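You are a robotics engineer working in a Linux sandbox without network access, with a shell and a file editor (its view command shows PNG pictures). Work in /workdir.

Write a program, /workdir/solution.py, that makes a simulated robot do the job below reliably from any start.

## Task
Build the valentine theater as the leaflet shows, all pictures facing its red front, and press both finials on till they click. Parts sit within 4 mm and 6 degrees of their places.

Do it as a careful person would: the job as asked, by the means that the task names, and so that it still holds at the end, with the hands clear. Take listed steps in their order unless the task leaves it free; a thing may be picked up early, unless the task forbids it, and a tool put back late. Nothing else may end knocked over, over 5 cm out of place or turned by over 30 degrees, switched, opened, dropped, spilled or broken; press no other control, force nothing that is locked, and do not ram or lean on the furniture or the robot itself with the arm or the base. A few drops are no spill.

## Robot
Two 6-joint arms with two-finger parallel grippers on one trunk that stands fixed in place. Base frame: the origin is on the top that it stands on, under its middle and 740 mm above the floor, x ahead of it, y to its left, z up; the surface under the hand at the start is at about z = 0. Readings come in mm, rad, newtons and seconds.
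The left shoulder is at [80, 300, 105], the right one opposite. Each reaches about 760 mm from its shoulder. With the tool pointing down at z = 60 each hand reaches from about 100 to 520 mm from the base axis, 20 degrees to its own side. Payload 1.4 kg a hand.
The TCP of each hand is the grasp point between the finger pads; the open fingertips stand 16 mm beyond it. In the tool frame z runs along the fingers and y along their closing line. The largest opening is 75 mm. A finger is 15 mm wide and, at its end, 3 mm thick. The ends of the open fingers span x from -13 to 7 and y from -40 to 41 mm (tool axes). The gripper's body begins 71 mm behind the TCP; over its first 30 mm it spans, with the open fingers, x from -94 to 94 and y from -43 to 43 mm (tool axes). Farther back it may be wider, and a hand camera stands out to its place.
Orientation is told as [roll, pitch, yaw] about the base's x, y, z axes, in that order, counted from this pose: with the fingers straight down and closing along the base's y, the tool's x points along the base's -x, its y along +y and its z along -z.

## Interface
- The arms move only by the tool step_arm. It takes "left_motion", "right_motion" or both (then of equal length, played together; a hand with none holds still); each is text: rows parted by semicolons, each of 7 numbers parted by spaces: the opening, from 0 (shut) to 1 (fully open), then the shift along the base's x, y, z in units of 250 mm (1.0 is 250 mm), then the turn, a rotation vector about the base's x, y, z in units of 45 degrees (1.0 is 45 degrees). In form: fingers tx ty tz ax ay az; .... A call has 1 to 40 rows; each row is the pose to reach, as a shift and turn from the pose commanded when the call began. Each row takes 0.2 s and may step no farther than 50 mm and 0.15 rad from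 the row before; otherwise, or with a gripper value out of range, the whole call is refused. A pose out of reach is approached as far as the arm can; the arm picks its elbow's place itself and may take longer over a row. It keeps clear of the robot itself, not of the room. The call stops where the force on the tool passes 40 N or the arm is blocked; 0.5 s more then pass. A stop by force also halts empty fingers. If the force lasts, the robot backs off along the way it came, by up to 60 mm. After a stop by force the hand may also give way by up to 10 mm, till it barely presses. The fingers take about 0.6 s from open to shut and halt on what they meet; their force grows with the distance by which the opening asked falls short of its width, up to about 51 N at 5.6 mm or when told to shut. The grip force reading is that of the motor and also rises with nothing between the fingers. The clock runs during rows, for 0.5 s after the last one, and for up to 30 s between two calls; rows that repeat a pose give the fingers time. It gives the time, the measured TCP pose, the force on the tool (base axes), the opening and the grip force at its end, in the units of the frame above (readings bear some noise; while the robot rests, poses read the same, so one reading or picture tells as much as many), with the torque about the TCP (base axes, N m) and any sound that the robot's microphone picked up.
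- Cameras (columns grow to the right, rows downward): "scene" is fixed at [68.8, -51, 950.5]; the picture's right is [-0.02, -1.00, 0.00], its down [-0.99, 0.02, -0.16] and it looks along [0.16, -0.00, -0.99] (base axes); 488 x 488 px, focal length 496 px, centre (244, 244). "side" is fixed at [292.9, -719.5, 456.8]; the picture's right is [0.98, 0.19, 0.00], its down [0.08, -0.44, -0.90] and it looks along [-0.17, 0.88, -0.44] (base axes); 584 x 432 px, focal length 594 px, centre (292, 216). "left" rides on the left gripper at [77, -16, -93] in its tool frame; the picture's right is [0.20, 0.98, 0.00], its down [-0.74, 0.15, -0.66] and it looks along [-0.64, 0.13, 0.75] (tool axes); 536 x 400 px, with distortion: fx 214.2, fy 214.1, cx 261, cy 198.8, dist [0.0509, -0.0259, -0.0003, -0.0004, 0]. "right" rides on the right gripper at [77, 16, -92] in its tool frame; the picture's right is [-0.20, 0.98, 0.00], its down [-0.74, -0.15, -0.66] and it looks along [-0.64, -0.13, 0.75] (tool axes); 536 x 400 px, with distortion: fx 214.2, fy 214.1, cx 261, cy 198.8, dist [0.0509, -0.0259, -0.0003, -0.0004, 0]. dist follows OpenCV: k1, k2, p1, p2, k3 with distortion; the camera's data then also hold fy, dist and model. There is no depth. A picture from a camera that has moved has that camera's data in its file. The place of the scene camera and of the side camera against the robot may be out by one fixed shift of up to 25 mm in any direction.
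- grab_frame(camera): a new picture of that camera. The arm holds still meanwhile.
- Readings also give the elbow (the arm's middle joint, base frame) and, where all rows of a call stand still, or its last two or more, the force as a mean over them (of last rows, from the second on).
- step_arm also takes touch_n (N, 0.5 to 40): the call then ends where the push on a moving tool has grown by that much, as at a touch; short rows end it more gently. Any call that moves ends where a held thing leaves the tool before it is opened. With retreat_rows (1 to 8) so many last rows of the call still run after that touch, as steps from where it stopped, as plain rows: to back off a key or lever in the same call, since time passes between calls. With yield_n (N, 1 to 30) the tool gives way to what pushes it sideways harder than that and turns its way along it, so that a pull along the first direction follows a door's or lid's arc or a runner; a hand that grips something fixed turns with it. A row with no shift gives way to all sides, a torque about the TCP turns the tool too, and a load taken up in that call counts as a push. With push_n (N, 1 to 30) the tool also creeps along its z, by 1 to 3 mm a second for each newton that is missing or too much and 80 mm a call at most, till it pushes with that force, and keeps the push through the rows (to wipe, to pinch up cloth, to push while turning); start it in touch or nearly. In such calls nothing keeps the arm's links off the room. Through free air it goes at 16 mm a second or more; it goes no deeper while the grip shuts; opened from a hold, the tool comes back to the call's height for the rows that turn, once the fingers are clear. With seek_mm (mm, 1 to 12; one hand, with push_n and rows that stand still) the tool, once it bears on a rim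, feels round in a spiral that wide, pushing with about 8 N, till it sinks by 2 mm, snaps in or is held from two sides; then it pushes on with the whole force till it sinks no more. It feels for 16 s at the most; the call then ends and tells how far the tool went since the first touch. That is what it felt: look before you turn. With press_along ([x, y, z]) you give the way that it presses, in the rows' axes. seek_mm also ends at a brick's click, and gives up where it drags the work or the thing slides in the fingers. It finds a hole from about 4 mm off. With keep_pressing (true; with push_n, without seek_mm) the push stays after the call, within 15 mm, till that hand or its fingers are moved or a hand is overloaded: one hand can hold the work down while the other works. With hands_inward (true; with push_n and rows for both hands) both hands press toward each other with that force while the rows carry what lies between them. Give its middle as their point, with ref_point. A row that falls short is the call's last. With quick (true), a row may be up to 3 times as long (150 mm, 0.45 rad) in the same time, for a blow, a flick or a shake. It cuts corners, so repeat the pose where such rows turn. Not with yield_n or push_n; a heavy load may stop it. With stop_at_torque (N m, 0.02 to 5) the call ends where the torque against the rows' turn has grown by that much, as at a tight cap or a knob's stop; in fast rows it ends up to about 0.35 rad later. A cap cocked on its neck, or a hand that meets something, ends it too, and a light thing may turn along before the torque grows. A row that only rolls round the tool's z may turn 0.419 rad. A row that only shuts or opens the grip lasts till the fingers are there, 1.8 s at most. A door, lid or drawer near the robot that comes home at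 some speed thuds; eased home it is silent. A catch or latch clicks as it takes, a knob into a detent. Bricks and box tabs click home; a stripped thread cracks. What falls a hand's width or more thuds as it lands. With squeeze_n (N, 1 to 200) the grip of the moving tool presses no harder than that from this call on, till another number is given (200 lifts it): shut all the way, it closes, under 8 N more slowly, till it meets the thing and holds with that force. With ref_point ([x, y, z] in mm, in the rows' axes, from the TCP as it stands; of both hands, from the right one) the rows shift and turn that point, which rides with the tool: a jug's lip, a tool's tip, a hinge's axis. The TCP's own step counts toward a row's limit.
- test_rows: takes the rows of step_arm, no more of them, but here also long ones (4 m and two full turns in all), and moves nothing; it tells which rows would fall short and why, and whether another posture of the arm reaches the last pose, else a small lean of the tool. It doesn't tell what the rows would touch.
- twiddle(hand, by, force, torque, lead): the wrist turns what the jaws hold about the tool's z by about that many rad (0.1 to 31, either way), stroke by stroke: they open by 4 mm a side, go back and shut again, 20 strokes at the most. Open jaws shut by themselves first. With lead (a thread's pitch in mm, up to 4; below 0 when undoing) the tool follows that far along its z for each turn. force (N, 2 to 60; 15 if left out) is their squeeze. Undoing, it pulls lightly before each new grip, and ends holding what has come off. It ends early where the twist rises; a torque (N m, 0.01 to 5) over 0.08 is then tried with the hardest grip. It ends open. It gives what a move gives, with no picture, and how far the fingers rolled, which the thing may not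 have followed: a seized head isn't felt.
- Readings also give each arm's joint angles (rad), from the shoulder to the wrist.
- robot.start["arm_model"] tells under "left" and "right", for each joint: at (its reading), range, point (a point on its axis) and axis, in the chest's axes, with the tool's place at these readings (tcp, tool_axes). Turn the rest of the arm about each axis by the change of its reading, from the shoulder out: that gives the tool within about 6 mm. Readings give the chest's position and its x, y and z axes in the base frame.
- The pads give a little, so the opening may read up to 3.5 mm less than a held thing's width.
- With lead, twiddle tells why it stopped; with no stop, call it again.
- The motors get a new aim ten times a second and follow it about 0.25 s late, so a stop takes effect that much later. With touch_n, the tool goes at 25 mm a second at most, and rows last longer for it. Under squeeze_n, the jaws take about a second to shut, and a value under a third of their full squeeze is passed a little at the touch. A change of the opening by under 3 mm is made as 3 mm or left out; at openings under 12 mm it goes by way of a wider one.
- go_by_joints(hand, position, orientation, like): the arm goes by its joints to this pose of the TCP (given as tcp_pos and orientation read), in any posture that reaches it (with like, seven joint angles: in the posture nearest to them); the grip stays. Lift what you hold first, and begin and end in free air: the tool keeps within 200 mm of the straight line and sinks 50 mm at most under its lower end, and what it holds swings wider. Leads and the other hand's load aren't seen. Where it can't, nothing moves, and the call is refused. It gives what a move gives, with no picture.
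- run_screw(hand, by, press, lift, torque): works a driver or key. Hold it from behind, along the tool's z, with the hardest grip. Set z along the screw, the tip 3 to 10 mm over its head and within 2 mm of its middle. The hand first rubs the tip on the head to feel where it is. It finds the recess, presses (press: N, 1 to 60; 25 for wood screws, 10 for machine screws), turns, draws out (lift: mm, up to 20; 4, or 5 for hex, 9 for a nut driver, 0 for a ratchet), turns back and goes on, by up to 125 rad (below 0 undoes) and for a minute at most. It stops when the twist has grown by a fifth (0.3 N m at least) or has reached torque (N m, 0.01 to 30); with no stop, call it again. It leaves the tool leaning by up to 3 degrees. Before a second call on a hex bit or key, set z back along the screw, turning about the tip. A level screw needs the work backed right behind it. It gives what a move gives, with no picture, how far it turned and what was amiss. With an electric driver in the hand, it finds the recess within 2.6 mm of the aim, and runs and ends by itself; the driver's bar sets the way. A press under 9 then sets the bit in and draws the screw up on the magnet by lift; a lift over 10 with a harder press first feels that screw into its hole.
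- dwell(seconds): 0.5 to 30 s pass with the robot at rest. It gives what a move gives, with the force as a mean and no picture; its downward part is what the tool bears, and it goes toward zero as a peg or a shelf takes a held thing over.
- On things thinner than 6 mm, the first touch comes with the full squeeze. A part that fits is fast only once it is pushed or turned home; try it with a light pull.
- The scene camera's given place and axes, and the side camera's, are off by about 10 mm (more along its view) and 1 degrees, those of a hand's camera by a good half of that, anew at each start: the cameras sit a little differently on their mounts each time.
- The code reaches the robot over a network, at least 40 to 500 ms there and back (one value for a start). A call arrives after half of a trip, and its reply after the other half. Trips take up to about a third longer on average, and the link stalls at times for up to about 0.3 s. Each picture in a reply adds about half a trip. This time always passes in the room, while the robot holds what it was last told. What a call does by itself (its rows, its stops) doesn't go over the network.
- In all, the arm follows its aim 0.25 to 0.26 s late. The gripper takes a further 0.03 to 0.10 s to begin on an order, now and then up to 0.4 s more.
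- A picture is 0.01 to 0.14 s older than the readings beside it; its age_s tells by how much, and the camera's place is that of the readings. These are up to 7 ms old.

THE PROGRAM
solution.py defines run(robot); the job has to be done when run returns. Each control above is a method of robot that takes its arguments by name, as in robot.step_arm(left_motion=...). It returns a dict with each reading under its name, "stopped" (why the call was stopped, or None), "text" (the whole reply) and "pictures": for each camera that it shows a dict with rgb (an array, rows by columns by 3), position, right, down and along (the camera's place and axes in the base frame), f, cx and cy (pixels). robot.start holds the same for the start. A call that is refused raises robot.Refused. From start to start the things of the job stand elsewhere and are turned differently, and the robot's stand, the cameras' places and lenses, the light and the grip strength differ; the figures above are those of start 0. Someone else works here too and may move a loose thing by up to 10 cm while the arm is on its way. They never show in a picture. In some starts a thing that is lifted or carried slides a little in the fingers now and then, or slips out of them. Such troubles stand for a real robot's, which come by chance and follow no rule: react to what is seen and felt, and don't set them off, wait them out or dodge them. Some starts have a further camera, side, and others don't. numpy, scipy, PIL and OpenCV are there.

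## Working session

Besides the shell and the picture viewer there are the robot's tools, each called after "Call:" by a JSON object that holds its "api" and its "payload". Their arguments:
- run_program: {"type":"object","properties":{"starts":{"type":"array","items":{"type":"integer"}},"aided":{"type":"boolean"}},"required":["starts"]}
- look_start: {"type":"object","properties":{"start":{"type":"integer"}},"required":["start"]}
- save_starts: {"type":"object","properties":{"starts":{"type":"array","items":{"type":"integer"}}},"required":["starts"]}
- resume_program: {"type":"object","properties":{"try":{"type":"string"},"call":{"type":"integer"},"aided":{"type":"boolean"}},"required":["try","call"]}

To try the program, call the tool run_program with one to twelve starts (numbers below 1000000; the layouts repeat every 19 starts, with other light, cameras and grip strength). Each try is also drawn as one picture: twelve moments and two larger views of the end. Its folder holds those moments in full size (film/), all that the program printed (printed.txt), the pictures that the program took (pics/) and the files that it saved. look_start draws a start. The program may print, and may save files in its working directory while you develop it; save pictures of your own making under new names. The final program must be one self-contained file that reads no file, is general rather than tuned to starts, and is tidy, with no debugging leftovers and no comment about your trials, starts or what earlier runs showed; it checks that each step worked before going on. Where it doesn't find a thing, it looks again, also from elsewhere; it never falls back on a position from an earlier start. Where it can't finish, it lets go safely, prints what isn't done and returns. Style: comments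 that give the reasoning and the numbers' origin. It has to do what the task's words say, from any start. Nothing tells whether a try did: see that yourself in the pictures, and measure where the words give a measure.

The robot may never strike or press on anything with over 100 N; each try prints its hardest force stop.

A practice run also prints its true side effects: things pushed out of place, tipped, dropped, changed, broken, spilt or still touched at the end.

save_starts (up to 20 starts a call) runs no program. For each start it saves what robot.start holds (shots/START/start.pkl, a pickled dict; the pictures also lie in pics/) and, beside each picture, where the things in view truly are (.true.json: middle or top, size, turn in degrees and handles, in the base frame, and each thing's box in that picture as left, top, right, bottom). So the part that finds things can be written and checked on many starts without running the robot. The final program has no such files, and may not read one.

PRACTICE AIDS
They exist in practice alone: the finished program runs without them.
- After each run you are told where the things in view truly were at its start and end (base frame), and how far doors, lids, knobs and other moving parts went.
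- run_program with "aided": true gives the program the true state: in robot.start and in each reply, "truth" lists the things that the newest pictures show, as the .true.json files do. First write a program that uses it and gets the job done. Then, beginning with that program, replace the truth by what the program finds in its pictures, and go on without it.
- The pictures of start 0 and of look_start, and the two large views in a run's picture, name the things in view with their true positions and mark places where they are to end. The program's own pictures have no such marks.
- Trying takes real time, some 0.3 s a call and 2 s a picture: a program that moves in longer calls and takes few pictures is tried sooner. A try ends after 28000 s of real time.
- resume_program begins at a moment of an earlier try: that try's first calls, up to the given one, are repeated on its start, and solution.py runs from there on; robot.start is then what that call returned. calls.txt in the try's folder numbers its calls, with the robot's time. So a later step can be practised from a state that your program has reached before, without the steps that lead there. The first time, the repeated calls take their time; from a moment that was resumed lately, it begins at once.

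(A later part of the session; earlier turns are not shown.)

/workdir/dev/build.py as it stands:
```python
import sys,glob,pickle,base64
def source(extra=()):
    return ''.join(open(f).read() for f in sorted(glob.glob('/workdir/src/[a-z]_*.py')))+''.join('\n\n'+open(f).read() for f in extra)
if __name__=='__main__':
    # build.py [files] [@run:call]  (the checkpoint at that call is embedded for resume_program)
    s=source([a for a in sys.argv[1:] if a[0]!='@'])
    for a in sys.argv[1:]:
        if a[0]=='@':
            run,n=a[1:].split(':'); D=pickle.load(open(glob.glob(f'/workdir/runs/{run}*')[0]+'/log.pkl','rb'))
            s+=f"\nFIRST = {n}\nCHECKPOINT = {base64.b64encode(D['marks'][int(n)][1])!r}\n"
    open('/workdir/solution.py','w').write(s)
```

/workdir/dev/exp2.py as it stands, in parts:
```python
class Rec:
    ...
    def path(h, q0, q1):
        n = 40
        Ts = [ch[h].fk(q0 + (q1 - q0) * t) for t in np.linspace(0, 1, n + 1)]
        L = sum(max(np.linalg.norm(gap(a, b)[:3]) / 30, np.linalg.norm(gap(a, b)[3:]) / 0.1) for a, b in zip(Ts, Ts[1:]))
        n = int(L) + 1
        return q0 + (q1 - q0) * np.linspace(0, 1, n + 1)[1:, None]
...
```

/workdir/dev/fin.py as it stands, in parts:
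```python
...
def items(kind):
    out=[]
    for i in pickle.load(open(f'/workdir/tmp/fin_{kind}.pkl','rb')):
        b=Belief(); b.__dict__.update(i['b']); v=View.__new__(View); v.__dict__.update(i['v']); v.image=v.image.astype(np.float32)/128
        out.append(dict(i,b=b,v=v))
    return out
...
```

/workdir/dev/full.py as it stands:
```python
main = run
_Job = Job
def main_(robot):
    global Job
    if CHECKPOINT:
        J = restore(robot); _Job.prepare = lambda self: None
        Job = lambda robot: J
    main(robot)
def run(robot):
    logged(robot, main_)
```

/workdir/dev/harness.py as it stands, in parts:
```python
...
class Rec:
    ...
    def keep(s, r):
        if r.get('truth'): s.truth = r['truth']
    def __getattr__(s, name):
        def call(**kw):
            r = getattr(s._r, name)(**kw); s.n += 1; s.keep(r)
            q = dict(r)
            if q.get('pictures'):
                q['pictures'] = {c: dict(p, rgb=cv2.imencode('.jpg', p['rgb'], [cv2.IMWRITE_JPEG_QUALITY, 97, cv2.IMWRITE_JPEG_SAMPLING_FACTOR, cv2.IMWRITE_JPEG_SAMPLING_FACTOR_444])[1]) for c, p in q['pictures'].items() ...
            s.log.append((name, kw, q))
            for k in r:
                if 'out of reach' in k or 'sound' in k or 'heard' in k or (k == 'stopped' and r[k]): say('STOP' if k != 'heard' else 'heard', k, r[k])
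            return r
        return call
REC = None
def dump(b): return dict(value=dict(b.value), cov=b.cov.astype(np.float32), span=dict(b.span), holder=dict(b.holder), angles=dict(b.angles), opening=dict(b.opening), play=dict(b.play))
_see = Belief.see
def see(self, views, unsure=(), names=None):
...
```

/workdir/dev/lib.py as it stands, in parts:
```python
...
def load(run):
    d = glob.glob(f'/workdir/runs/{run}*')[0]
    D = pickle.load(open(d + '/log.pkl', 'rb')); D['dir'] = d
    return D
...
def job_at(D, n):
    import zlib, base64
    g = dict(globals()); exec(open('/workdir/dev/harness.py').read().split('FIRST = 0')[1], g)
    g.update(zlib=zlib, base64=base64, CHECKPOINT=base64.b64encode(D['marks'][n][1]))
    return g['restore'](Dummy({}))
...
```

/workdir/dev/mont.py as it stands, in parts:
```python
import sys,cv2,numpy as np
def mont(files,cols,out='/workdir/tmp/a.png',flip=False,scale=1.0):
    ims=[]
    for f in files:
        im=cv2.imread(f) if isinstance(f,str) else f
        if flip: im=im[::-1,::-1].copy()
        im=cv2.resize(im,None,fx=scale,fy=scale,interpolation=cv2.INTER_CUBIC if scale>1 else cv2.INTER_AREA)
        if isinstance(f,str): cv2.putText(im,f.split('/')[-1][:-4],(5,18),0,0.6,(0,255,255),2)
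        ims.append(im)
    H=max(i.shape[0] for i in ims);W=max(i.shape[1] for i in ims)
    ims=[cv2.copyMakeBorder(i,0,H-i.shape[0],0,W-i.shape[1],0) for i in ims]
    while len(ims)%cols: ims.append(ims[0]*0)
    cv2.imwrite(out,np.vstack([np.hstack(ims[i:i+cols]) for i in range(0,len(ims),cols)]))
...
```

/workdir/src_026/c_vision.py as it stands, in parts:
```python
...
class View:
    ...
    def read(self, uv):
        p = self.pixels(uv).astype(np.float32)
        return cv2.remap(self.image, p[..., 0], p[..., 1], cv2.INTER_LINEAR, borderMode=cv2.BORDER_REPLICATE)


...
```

```bash
cd /workdir; cat dev/mont.py; ls runs/026_start127/pics/*.png | xargs -n1 basename | tr '\n' ' ' | cut -c1-900; echo; ls runs/026_start132/pics/*.png | xargs -n1 basename | head -70 | tr '\n' ' '; cat > dev/pics.py <<'EOF'
import sys,glob,cv2,numpy as np,os
run,cols,scale=sys.argv[1],int(sys.argv[2]),float(sys.argv[3])
d=glob.glob(f'/workdir/runs/{run}*')[0]; ims=[]
for k in sys.argv[4:]:
    for f in sorted(glob.glob(f'{d}/pics/{int(k):03d}_*.png')):
        im=cv2.imread(f)
        if 'left' in f or 'right' in f: im=im[::-1,::-1].copy()
        h=400; im=cv2.resize(im,(int(im.shape[1]*h/im.shape[0]),h)); c=np.zeros((400,540,3),np.uint8); c[:,:im.shape[1]]=im[:,:540]
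        c=cv2.resize(c,None,fx=scale,fy=scale,interpolation=cv2.INTER_AREA if scale<1 else cv2.INTER_CUBIC)
        cv2.putText(c,os.path.basename(f)[:-4],(5,18),0,0.6,(0,255,255),2); ims.append(c)
while len(ims)%cols: ims.append(ims[0]*0)
cv2.imwrite('/workdir/tmp/a.png',np.vstack([np.hstack(ims[i:i+cols]) for i in range(0,len(ims),cols)]))
EOF
python3 dev/pics.py 026_start127 3 0.9 44 49 50 58 59 72 73 77 80 89 104
```

```text
import sys,cv2,numpy as np
def mont(files,cols,out='/workdir/tmp/a.png',flip=False,scale=1.0):
    ims=[]
    for f in files:
        im=cv2.imread(f) if isinstance(f,str) else f
        if flip: im=im[::-1,::-1].copy()
        im=cv2.resize(im,None,fx=scale,fy=scale,interpolation=cv2.INTER_CUBIC if scale>1 else cv2.INTER_AREA)
        if isinstance(f,str): cv2.putText(im,f.split('/')[-1][:-4],(5,18),0,0.6,(0,255,255),2)
        ims.append(im)
    H=max(i.shape[0] for i in ims);W=max(i.shape[1] for i in ims)
    ims=[cv2.copyMakeBorder(i,0,H-i.shape[0],0,W-i.shape[1],0) for i in ims]
    while len(ims)%cols: ims.append(ims[0]*0)
    cv2.imwrite(out,np.vstack([np.hstack(ims[i:i+cols]) for i in range(0,len(ims),cols)]))
if __name__=='__main__':
    mont(sys.argv[4:],int(sys.argv[1]),flip=int(sys.argv[2]),scale=float(sys.argv[3]))
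000_left.png 000_right.png 000_scene.png 000_side.png 006_left.png 008_left.png 011_left.png 014_left.png 020_right.png 022_right.png 025_right.png 028_right.png 031_scene.png 035_left.png 038_left.png 044_left.png 049_left.png 050_right.png 058_left.png 059_right.png 072_left.png 073_right.png 077_scene.png 080_right.png 089_right.png 104_scene.png 108_right.png 113_right.png 124_scene.png 127_right.png 132_right.png 140_scene.png 142_right.png 147_right.png 154_scene.png 156_right.png 160_right.png 167_scene.png 169_right.png 177_right.png 183_scene.png 186_right.png 192_right.png 199_scene.png 201_right.png 205_right.png 214_scene.png 216_right.png 221_right.png 228_scene.png 230_right.png 235_right.png 244_scene.png 246_right.png 249_right.png 

000_left.png 000_right.png 000_scene.png 000_side.png 005_left.png 009_left.png 012_left.png 015_left.png 021_right.png 024_right.png 027_right.png 030_right.png 033_scene.png 036_left.png 040_left.png 046_left.png 051_left.png 052_right.png 059_left.png 060_right.png 071_left.png 072_right.png 076_scene.png 079_right.png 083_right.png 088_right.png 092_left.png 093_right.png 098_left.png 099_right.png 1000_left.png 1001_right.png 1013_left.png 1014_right.png 1026_left.png 1027_right.png 102_left.png 1038_left.png 1039_right.png 103_right.png 1040_scene.png 1051_left.png 1052_right.png 105_left.png 1064_left.png 1065_right.png 106_right.png 1077_left.png 1078_right.png 1089_left.png 1092_left.png 1093_right.png 109_left.png 1100_left.png 1101_right.png 110_right.png 1119_left.png 1120_right.png 1124_scene.png 1126_left.png 1129_left.png 1133_left.png 1136_left.png 1137_right.png 1141_left.png 1142_right.png 1154_left.png 1155_right.png 1167_left.png 1168_right.png xargs: basename: terminated by signal 13
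```

View /workdir/tmp/a.png

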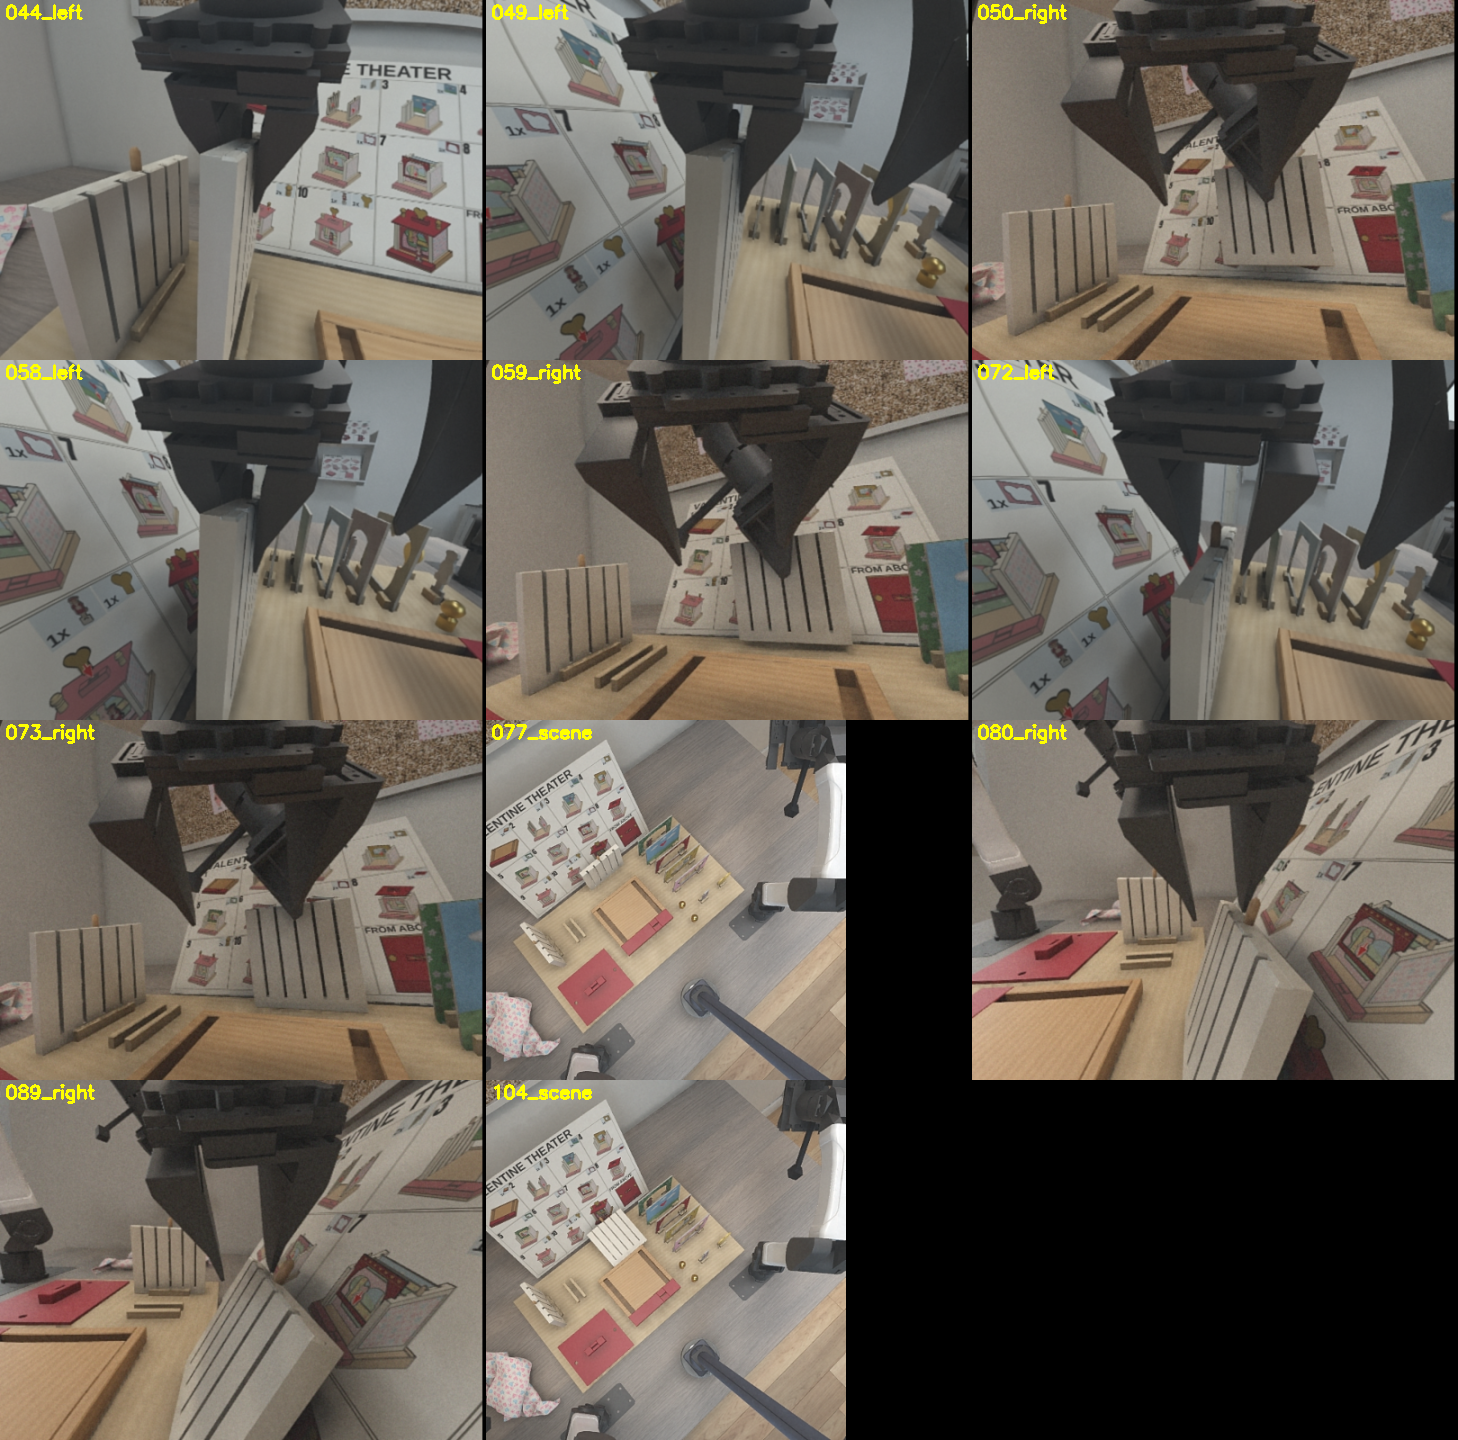

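```bash
cd /workdir; ls runs/026_start132/pics/*.png | xargs -n1 basename | sort -n | sed -n 20,75p | tr '\n' ' '; python3 dev/pics.py 026_start132 3 0.9 71 72 76 79 83 88 92 93 98 99 102 103
```

```text
060_right.png 071_left.png 072_right.png 076_scene.png 079_right.png 083_right.png 088_right.png 092_left.png 093_right.png 098_left.png 099_right.png 102_left.png 103_right.png 105_left.png 106_right.png 109_left.png 110_right.png 121_left.png 122_right.png 135_left.png 136_right.png 137_scene.png 150_left.png 151_right.png 164_left.png 165_right.png 185_left.png 186_right.png 193_left.png 194_right.png 201_left.png 202_right.png 205_scene.png 208_left.png 211_left.png 216_left.png 219_left.png 220_right.png 226_left.png 227_right.png 239_left.png 241_right.png 253_left.png 254_right.png 255_scene.png 268_left.png 269_right.png 281_left.png 282_right.png 293_left.png 294_right.png 307_left.png 308_right.png 309_scene.png 321_left.png 322_right.png 
```

View /workdir/tmp/a.png

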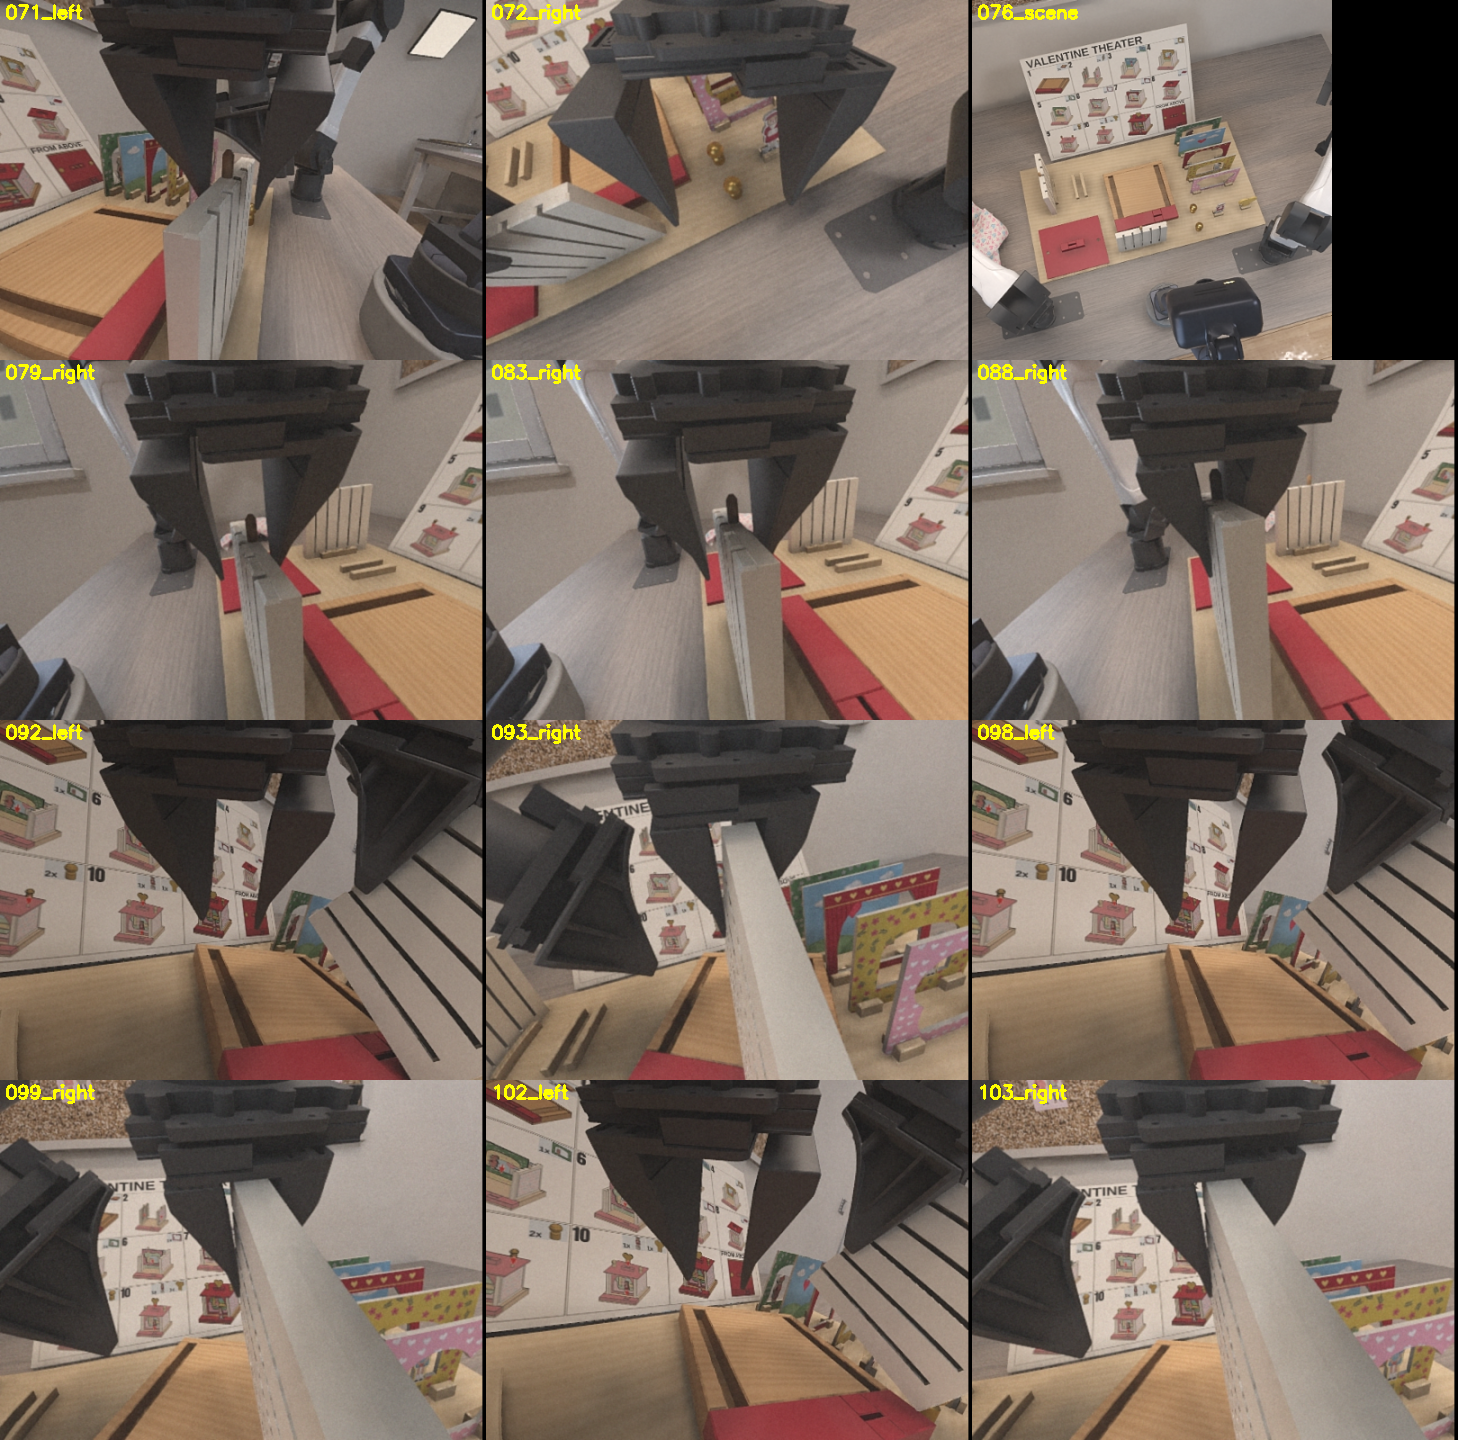

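```bash
cd /workdir; cat > dev/map.py <<'EOF'
import sys,glob,os
d=glob.glob(f'/workdir/runs/{sys.argv[1]}*')[0]; a,b=int(sys.argv[2]),int(sys.argv[3])
pics=sorted((os.path.basename(f)[:-4] for f in glob.glob(d+'/pics/*.png')),key=lambda s:int(s.split('_')[0])); pics=[p for p in pics if int(p.split('_')[0])>0]
it=iter(pics)
for l in open(d+'/calls.txt'):
    w=l.split(); p=next(it,'') if 'grab_frame' in l else ''
    if a<=int(w[0])<=b: print(l.strip()[:100],p)
EOF
python3 dev/map.py 026_start132 58 84; python3 dev/map.py 026_start127 56 72
cat > solution.py <<'EOF'
def run(robot):
    s=robot.start
    print({k:v for k,v in s.items() if k.endswith(('tcp_pos','orientation','ft_force','width'))})
    for c in ('side','scene'):
        try: r=robot.grab_frame(camera=c)
        except robot.Refused: continue
        for t in r['truth'] if isinstance(r['truth'],list) else r['truth']['things']:
            if 'wall' in t['name'] or 'stage' in t['name']: print(c,{k:v for k,v in t.items() if k not in ('box',)})
EOF
```

```text
58 175.1 s step_arm 
59 175.4 s grab_frame 079_right
60 177.2 s step_arm 
61 178.6 s step_arm 
62 179.5 s step_arm 
63 179.8 s grab_frame 083_right
64 182.3 s step_arm 
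65 183.8 s step_arm 
66 185.6 s step_arm 
67 185.8 s grab_frame 088_right
68 194.6 s step_arm 
69 202.7 s step_arm 
70 202.9 s grab_frame 092_left
71 203.3 s grab_frame 093_right
72 213.0 s step_arm 
73 214.7 s step_arm 
74 215.9 s step_arm 
75 216.1 s grab_frame 098_left
76 216.5 s grab_frame 099_right
77 228.2 s step_arm 
78 228.5 s grab_frame 102_left
79 228.8 s grab_frame 103_right
80 237.7 s step_arm 
81 238.0 s grab_frame 105_left
82 238.4 s grab_frame 106_right
83 248.3 s step_arm 
84 248.5 s grab_frame 109_left
56 139.9 s grab_frame 072_left
57 140.2 s grab_frame 073_right
58 150.5 s step_arm 
59 155.9 s step_arm 
60 156.1 s grab_frame 077_scene
61 165.4 s step_arm 
62 165.5 s grab_frame 080_right
63 167.6 s step_arm 
64 168.4 s step_arm 
65 169.3 s step_arm 
66 170.1 s step_arm 
67 171.3 s step_arm 
68 172.2 s step_arm 
69 173.0 s step_arm 
70 173.8 s step_arm 
71 174.0 s grab_frame 089_right
72 175.9 s step_arm 
```

Call:
{"api": "resume_program", "payload": {"try": "026_start127", "call": 60, "aided": true}}

```text
start 127: the program ran to its end; ended at 157 s after 2 calls; force stops 0; side effects: none; picture: runs/027_start127/film.png
truly, at the start (base frame, mm): grooved side wall middle [367.0, 140.0, 76.0], turned -90.0 degrees; grooved side wall middle [367.0, 220.0, 76.0], turned -90.0 degrees; red scenery card middle [343.0, -205.0, 60.0], turned -90.0 degrees; pink scenery card middle [267.0, -205.0, 60.0], turned -90.0 degrees; green scenery card middle [419.0, -205.0, 60.0], turned -90.0 degrees; yellow scenery card middle [305.0, -205.0, 60.0], turned -90.0 degrees; blue scenery card middle [384.0, -205.0, 60.0], turned -90.0 degrees; theater roof middle [207.0, 190.0, 17.0], turned -90.0 degrees; gold heart crest middle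 [195.0, -272.0, 35.0], turned -90.0 degrees; cat actor figure middle [195.0, -198.0, 43.0], turned -90.0 degrees; gold finial middle [220.0, -135.0, 23.0], turned -90.0 degrees; gold finial middle [168.0, -135.0, 23.0], turned -90.0 degrees; tea towel middle [293.0, 427.0, 22.0], its own corners [[429.0, 441.0, 1.0], [309.0, 489.0, 1.0], [166.0, 343.0, 1.0], [273.0, 480.0, 30.0]], 20% lying open; theater stage middle [293.0, -10.0, 16.0], turned -90.0 degrees; theater board middle [295.0, -10.0, 10.0], turned -90.0 degrees; theater leaflet middle [560.0, -10.0, 133.0], turned -90.0 degrees
truly, at the end (base frame, mm): grooved side wall middle [437.0, -29.0, 76.0], turned -178.0 degrees; grooved side wall middle [367.0, 220.0, 76.0], turned -90.0 degrees; red scenery card middle [343.0, -205.0, 60.0], turned -90.0 degrees; pink scenery card middle [267.0, -205.0, 60.0], turned -90.0 degrees; green scenery card middle [419.0, -205.0, 60.0], turned -90.0 degrees; yellow scenery card middle [305.0, -205.0, 60.0], turned -90.0 degrees; blue scenery card middle [384.0, -205.0, 60.0], turned -90.0 degrees; theater roof middle [207.0, 190.0, 17.0], turned -90.0 degrees; gold heart crest middle [195.0, -272.0, 35.0], turned -90.0 degrees; cat actor figure middle [195.0, -198.0, 43.0], turned -90.0 degrees; gold finial middle [220.0, -135.0, 23.0], turned -90.0 degrees; gold finial middle [168.0, -135.0, 23.0], turned -90.0 degrees; tea towel middle [293.0, 427.0, 22.0], its own corners [[429.0, 441.0, 1.0], [309.0, 489.0, 1.0], [166.0, 343.0, 1.0], [273.0, 480.0, 30.0]], 20% lying open
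{'left_tcp_pos': [291.3, 477.1, 288.3], 'left_orientation': [0.002, -0.728, 0.682], 'left_ft_force': [0.6, -1.2, 0.6], 'left_gripper_width': 33.5, 'right_tcp_pos': [279.7, -474.8, 282.5], 'right_orientation': [-0.063, -0.682, -0.597], 'right_ft_force': [0.0, -0.1, -0.3], 'right_gripper_width': 75.1}
side {'name': 'grooved side wall', 'centre': [437.0, -29.0, 76.0], 'size': [13.0, 124.0, 140.0], 'yaw': -178.0, 'tilt': 0, 'foot_top_z': [6.0, 146.0]}
side {'name': 'grooved side wall', 'centre': [367.0, 220.0, 76.0], 'size': [13.0, 124.0, 140.0], 'yaw': -90.0, 'tilt': 0, 'foot_top_z': [6.0, 146.0]}
scene {'name': 'grooved side wall', 'centre': [437.0, -29.0, 76.0], 'size': [13.0, 124.0, 140.0], 'yaw': -178.0, 'tilt': 0, 'foot_top_z': [6.0, 146.0]}
scene {'name': 'grooved side wall', 'centre': [367.0, 220.0, 76.0], 'size': [13.0, 124.0, 140.0], 'yaw': -90.0, 'tilt': 0, 'foot_top_z': [6.0, 146.0]}
```

Call:
{"api": "resume_program", "payload": {"try": "026_start127", "call": 61, "aided": true}}

```text
start 127: the program ran to its end; ended at 166 s after 2 calls; force stops 0; side effects: th wall0 is still touched; picture: runs/028_start127/film.png
truly, at the start (base frame, mm): grooved side wall middle [367.0, 140.0, 76.0], turned -90.0 degrees; grooved side wall middle [367.0, 220.0, 76.0], turned -90.0 degrees; red scenery card middle [343.0, -205.0, 60.0], turned -90.0 degrees; pink scenery card middle [267.0, -205.0, 60.0], turned -90.0 degrees; green scenery card middle [419.0, -205.0, 60.0], turned -90.0 degrees; yellow scenery card middle [305.0, -205.0, 60.0], turned -90.0 degrees; blue scenery card middle [384.0, -205.0, 60.0], turned -90.0 degrees; theater roof middle [207.0, 190.0, 17.0], turned -90.0 degrees; gold heart crest middle [195.0, -272.0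, 35.0], turned -90.0 degrees; cat actor figure middle [195.0, -198.0, 43.0], turned -90.0 degrees; gold finial middle [220.0, -135.0, 23.0], turned -90.0 degrees; gold finial middle [168.0, -135.0, 23.0], turned -90.0 degrees; tea towel middle [293.0, 427.0, 22.0], its own corners [[429.0, 441.0, 1.0], [309.0, 489.0, 1.0], [166.0, 343.0, 1.0], [273.0, 480.0, 30.0]], 20% lying open; theater stage middle [293.0, -10.0, 16.0], turned -90.0 degrees; theater board middle [295.0, -10.0, 10.0], turned -90.0 degrees; theater leaflet middle [560.0, -10.0, 133.0], turned -90.0 degrees
truly, at the end (base frame, mm): grooved side wall middle [457.0, -29.0, 74.0], turned -178.0 degrees; grooved side wall middle [367.0, 220.0, 76.0], turned -90.0 degrees; red scenery card middle [343.0, -205.0, 60.0], turned -90.0 degrees; pink scenery card middle [267.0, -205.0, 60.0], turned -90.0 degrees; green scenery card middle [419.0, -205.0, 60.0], turned -90.0 degrees; yellow scenery card middle [305.0, -205.0, 60.0], turned -90.0 degrees; blue scenery card middle [384.0, -205.0, 60.0], turned -90.0 degrees; theater roof middle [207.0, 190.0, 17.0], turned -90.0 degrees; gold heart crest middle [195.0, -272.0, 35.0], turned -90.0 degrees; cat actor figure middle [195.0, -198.0, 43.0], turned -90.0 degrees; gold finial middle [220.0, -135.0, 23.0], turned -90.0 degrees; gold finial middle [168.0, -135.0, 23.0], turned -90.0 degrees; theater leaflet middle [560.0, -10.0, 133.0], turned -90.0 degrees; theater stage middle [293.0, -10.0, 16.0], turned -90.0 degrees; theater board middle [295.0, -10.0, 10.0], turned -90.0 degrees; tea towel middle [293.0, 427.0, 22.0], its own corners [[429.0, 441.0, 1.0], [309.0, 489.0, 1.0], [166.0, 343.0, 1.0], [273.0, 480.0, 30.0]], 20% lying open
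{'left_tcp_pos': [291.2, 477.1, 288.3], 'left_orientation': [0.002, -0.728, 0.682], 'left_ft_force': [0.6, -1.2, 0.6], 'left_gripper_width': 33.5, 'right_tcp_pos': [462.4, -17.5, 131.2], 'right_orientation': [-0.098, -0.571, 1.714], 'right_ft_force': [1.1, 2.9, 5.7], 'right_gripper_width': 33.8}
side {'name': 'grooved side wall', 'centre': [458.0, -29.0, 74.0], 'size': [13.0, 124.0, 140.0], 'yaw': -178.0, 'tilt': 17, 'foot_top_z': [6.0, 143.0]}
side {'name': 'grooved side wall', 'centre': [367.0, 220.0, 76.0], 'size': [13.0, 124.0, 140.0], 'yaw': -90.0, 'tilt': 0, 'foot_top_z': [6.0, 146.0]}
side {'name': 'theater stage', 'centre': [293.0, -10.0, 16.0], 'size': [164.0, 168.0, 20.0], 'yaw': -90.0, 'tilt': 0, 'foot_top_z': [6.0, 26.0]}
scene {'name': 'grooved side wall', 'centre': [458.0, -29.0, 74.0], 'size': [13.0, 124.0, 140.0], 'yaw': -178.0, 'tilt': 17, 'foot_top_z': [6.0, 143.0]}
scene {'name': 'grooved side wall', 'centre': [367.0, 220.0, 76.0], 'size': [13.0, 124.0, 140.0], 'yaw': -90.0, 'tilt': 0, 'foot_top_z': [6.0, 146.0]}
scene {'name': 'theater stage', 'centre': [293.0, -10.0, 16.0], 'size': [164.0, 168.0, 20.0], 'yaw': -90.0, 'tilt': 0, 'foot_top_z': [6.0, 26.0]}
```

Call:
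{"api": "resume_program", "payload": {"try": "026_start132", "call": 68, "aided": true}}

```text
start 132: the program ran to its end; ended at 195 s after 2 calls; force stops 0; side effects: th wall0 is still touched; picture: runs/029_start132/film.png
truly, at the start (base frame, mm): grooved side wall middle [367.0, 140.0, 76.0], turned -90.0 degrees; grooved side wall middle [367.0, 220.0, 76.0], turned -90.0 degrees; red scenery card middle [343.0, -205.0, 60.0], turned -90.0 degrees; pink scenery card middle [267.0, -205.0, 60.0], turned -90.0 degrees; green scenery card middle [419.0, -205.0, 60.0], turned -90.0 degrees; yellow scenery card middle [305.0, -205.0, 60.0], turned -90.0 degrees; blue scenery card middle [384.0, -205.0, 60.0], turned -90.0 degrees; theater roof middle [207.0, 190.0, 17.0], turned -90.0 degrees; gold heart crest middle [195.0, -272.0, 35.0], turned -90.0 degrees; cat actor figure middle [195.0, -198.0, 43.0], turned -90.0 degrees; gold finial middle [220.0, -135.0, 23.0], turned -90.0 degrees; gold finial middle [168.0, -135.0, 23.0], turned -90.0 degrees; tea towel middle [293.0, 427.0, 22.0], its own corners [[429.0, 441.0, 1.0], [309.0, 489.0, 1.0], [166.0, 343.0, 1.0], [273.0, 480.0, 30.0]], 20% lying open; theater stage middle [293.0, -10.0, 16.0], turned -90.0 degrees; theater board middle [295.0, -10.0, 10.0], turned -90.0 degrees; theater leaflet middle [560.0, -10.0, 133.0], turned -90.0 degrees
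truly, at the end (base frame, mm): grooved side wall middle [255.0, -50.0, 115.0], turned 90.0 degrees; grooved side wall middle [367.0, 220.0, 76.0], turned -90.0 degrees; red scenery card middle [348.0, -209.0, 60.0], turned -90.0 degrees; pink scenery card middle [267.0, -205.0, 60.0], turned -90.0 degrees; green scenery card middle [419.0, -205.0, 60.0], turned -90.0 degrees; yellow scenery card middle [305.0, -205.0, 60.0], turned -90.0 degrees; blue scenery card middle [384.0, -205.0, 60.0], turned -90.0 degrees; theater roof middle [207.0, 190.0, 17.0], turned -90.0 degrees; gold heart crest middle [195.0, -272.0, 35.0], turned -90.0 degrees; cat actor figure middle [195.0, -198.0, 43.0], turned -90.0 degrees; gold finial middle [220.0, -135.0, 23.0], turned -90.0 degrees; gold finial middle [168.0, -135.0, 23.0], turned -90.0 degrees; theater stage middle [329.0, -48.0, 16.0], turned -114.0 degrees; theater board middle [295.0, -10.0, 10.0], turned -90.0 degrees; theater leaflet middle [560.0, -10.0, 133.0], turned -90.0 degrees; tea towel middle [293.0, 427.0, 22.0], its own corners [[429.0, 441.0, 1.0], [309.0, 489.0, 1.0], [166.0, 343.0, 1.0], [273.0, 480.0, 30.0]], 20% lying open
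{'left_tcp_pos': [294.5, 479.7, 292.5], 'left_orientation': [0.011, -0.756, 0.636], 'left_ft_force': [-0.4, 0.3, -0.5], 'left_gripper_width': 34.4, 'right_tcp_pos': [305.4, -62.9, 139.0], 'right_orientation': [0.051, -0.48, -0.042], 'right_ft_force': [-1.5, 3.2, 2.9], 'right_gripper_width': 12.4}
side {'name': 'grooved side wall', 'centre': [255.0, -50.0, 115.0], 'size': [13.0, 124.0, 140.0], 'yaw': 90.0, 'tilt': 54, 'foot_top_z': [23.0, 206.0]}
side {'name': 'grooved side wall', 'centre': [367.0, 220.0, 76.0], 'size': [13.0, 124.0, 140.0], 'yaw': -90.0, 'tilt': 0, 'foot_top_z': [6.0, 146.0]}
side {'name': 'theater stage', 'centre': [329.0, -48.0, 16.0], 'size': [164.0, 168.0, 20.0], 'yaw': -114.0, 'tilt': 0, 'foot_top_z': [6.0, 26.0]}
scene {'name': 'grooved side wall', 'centre': [255.0, -50.0, 115.0], 'size': [13.0, 124.0, 140.0], 'yaw': 90.0, 'tilt': 54, 'foot_top_z': [23.0, 206.0]}
scene {'name': 'grooved side wall', 'centre': [367.0, 220.0, 76.0], 'size': [13.0, 124.0, 140.0], 'yaw': -90.0, 'tilt': 0, 'foot_top_z': [6.0, 146.0]}
scene {'name': 'theater stage', 'centre': [329.0, -48.0, 16.0], 'size': [164.0, 168.0, 20.0], 'yaw': -114.0, 'tilt': 0, 'foot_top_z': [6.0, 26.0]}
```

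```bash
cd /workdir; python3 - <<'EOF'
s=open('dev/harness.py').read()
s=s.replace("            r = getattr(s._r, name)(**kw); s.n += 1; s.keep(r)\n","            if s.n > CAP: raise RuntimeError('call cap')\n            r = getattr(s._r, name)(**kw); s.n += 1; s.keep(r)\n").replace("REC = None\n","REC = None\nCAP = 1500\n",1)
open('dev/harness.py','w').write(s)
EOF
echo "CAP = 80" > dev/cap.py; python3 dev/build.py dev/harness.py dev/full.py dev/cap.py; grep -n "CAP" solution.py
```

```text
2094:            if s.n > CAP: raise RuntimeError('call cap')
2105:CAP = 1500
2162:CAP = 80
```

Call:
{"api": "run_program", "payload": {"starts": [127,132], "aided": true}}

```text
start 127: the program ran to its end; ended at 203 s after 81 calls; force stops 0; side effects: th wall0 is still touched; picture: runs/030_start127/film.png
truly, at the start (base frame, mm): grooved side wall middle [367.0, 140.0, 76.0], turned -90.0 degrees; grooved side wall middle [367.0, 220.0, 76.0], turned -90.0 degrees; red scenery card middle [343.0, -205.0, 60.0], turned -90.0 degrees; pink scenery card middle [267.0, -205.0, 60.0], turned -90.0 degrees; green scenery card middle [419.0, -205.0, 60.0], turned -90.0 degrees; yellow scenery card middle [305.0, -205.0, 60.0], turned -90.0 degrees; blue scenery card middle [384.0, -205.0, 60.0], turned -90.0 degrees; theater roof middle [207.0, 190.0, 17.0], turned -90.0 degrees; gold heart crest middle [195.0, -272.0, 35.0], turned -90.0 degrees; cat actor figure middle [195.0, -198.0, 43.0], turned -90.0 degrees; gold finial middle [220.0, -135.0, 23.0], turned -90.0 degrees; gold finial middle [168.0, -135.0, 23.0], turned -90.0 degrees; tea towel middle [293.0, 427.0, 22.0], its own corners [[429.0, 441.0, 1.0], [309.0, 489.0, 1.0], [166.0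, 343.0, 1.0], [273.0, 480.0, 30.0]], 20% lying open; theater stage middle [293.0, -10.0, 16.0], turned -90.0 degrees; theater board middle [295.0, -10.0, 10.0], turned -90.0 degrees; theater leaflet middle [560.0, -10.0, 133.0], turned -90.0 degrees
truly, at the end (base frame, mm): grooved side wall middle [304.0, -74.0, 108.0], turned 90.0 degrees; grooved side wall middle [367.0, 220.0, 76.0], turned -90.0 degrees; red scenery card middle [343.0, -205.0, 60.0], turned -90.0 degrees; pink scenery card middle [267.0, -205.0, 60.0], turned -90.0 degrees; green scenery card middle [419.0, -205.0, 60.0], turned -90.0 degrees; yellow scenery card middle [305.0, -205.0, 60.0], turned -90.0 degrees; blue scenery card middle [384.0, -205.0, 60.0], turned -90.0 degrees; theater roof middle [207.0, 190.0, 17.0], turned -90.0 degrees; gold heart crest middle [195.0, -272.0, 35.0], turned -90.0 degrees; cat actor figure middle [195.0, -198.0, 43.0], turned -90.0 degrees; gold finial middle [220.0, -135.0, 23.0], turned -90.0 degrees; gold finial middle [168.0, -135.0, 23.0], turned -90.0 degrees; theater stage middle [293.0, -10.0, 16.0], turned -90.0 degrees; theater board middle [295.0, -10.0, 10.0], turned -90.0 degrees; theater leaflet middle [560.0, -10.0, 133.0], turned -90.0 degrees; tea towel middle [293.0, 427.0, 22.0], its own corners [[429.0, 441.0, 1.0], [309.0, 489.0, 1.0], [166.0, 343.0, 1.0], [273.0, 480.0, 30.0]], 20% lying open
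Traceback (most recent call last):
  File "solution.py", line 1177, in look
    return [self.hands.view(camera) for camera in cameras]
            ~~~~~~~~~~~~~~~^^^^^^^^
  File "solution.py", line 1108, in view
    picture = self.robot.grab_frame(camera=camera)['pictures'][camera]
              ~~~~~~~~~~~~~~~~~~~~~^^^^^^^^^^^^^^^
  File "solution.py", line 2094, in call
    if s.n > CAP: raise RuntimeError('call cap')
                  ^^^^^^^^^^^^^^^^^^^^^^^^^^^^^^
RuntimeError: call cap

start 132: the program ran to its end; ended at 224 s after 81 calls; force stops 0; side effects: none; picture: runs/030_start132/film.png
truly, at the start (base frame, mm): grooved side wall middle [367.0, 140.0, 76.0], turned -90.0 degrees; grooved side wall middle [367.0, 220.0, 76.0], turned -90.0 degrees; red scenery card middle [343.0, -205.0, 60.0], turned -90.0 degrees; pink scenery card middle [267.0, -205.0, 60.0], turned -90.0 degrees; green scenery card middle [419.0, -205.0, 60.0], turned -90.0 degrees; yellow scenery card middle [305.0, -205.0, 60.0], turned -90.0 degrees; blue scenery card middle [384.0, -205.0, 60.0], turned -90.0 degrees; theater roof middle [207.0, 190.0, 17.0], turned -90.0 degrees; gold heart crest middle [195.0, -272.0, 35.0], turned -90.0 degrees; cat actor figure middle [195.0, -198.0, 43.0], turned -90.0 degrees; gold finial middle [220.0, -135.0, 23.0], turned -90.0 degrees; gold finial middle [168.0, -135.0, 23.0], turned -90.0 degrees; tea towel middle [293.0, 427.0, 22.0], its own corners [[429.0, 441.0, 1.0], [309.0, 489.0, 1.0], [166.0, 343.0, 1.0], [273.0, 480.0, 30.0]], 20% lying open; theater stage middle [293.0, -10.0, 16.0], turned -90.0 degrees; theater board middle [295.0, -10.0, 10.0], turned -90.0 degrees; theater leaflet middle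 [560.0, -10.0, 133.0], turned -90.0 degrees
truly, at the end (base frame, mm): grooved side wall middle [364.0, 32.0, 33.0], turned 2.0 degrees; grooved side wall middle [367.0, 220.0, 76.0], turned -90.0 degrees; red scenery card middle [342.0, -205.0, 60.0], turned -90.0 degrees; pink scenery card middle [267.0, -205.0, 60.0], turned -90.0 degrees; green scenery card middle [418.0, -205.0, 60.0], turned -90.0 degrees; yellow scenery card middle [304.0, -205.0, 60.0], turned -90.0 degrees; blue scenery card middle [384.0, -205.0, 60.0], turned -90.0 degrees; theater roof middle [207.0, 190.0, 17.0], turned -90.0 degrees; gold heart crest middle [195.0, -272.0, 35.0], turned -90.0 degrees; cat actor figure middle [195.0, -198.0, 43.0], turned -90.0 degrees; gold finial middle [220.0, -135.0, 23.0], turned -90.0 degrees; gold finial middle [168.0, -135.0, 23.0], turned -90.0 degrees; tea towel middle [293.0, 427.0, 22.0], its own corners [[429.0, 441.0, 1.0], [309.0, 489.0, 1.0], [166.0, 343.0, 1.0], [273.0, 480.0, 30.0]], 20% lying open
Setback: the fingers closed to 0 mm on the wall_a.
Traceback (most recent call last):
  File "solution.py", line 1177, in look
    return [self.hands.view(camera) for camera in cameras]
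            ~~~~~~~~~~~~~~~^^^^^^^^
  File "solution.py", line 1108, in view
    picture = self.robot.grab_frame(camera=camera)['pictures'][camera]
              ~~~~~~~~~~~~~~~~~~~~~^^^^^^^^^^^^^^^
  File "solution.py", line 2094, in call
    if s.n > CAP: raise RuntimeError('call cap')
                  ^^^^^^^^^^^^^^^^^^^^^^^^^^^^^^
RuntimeError: call cap
```

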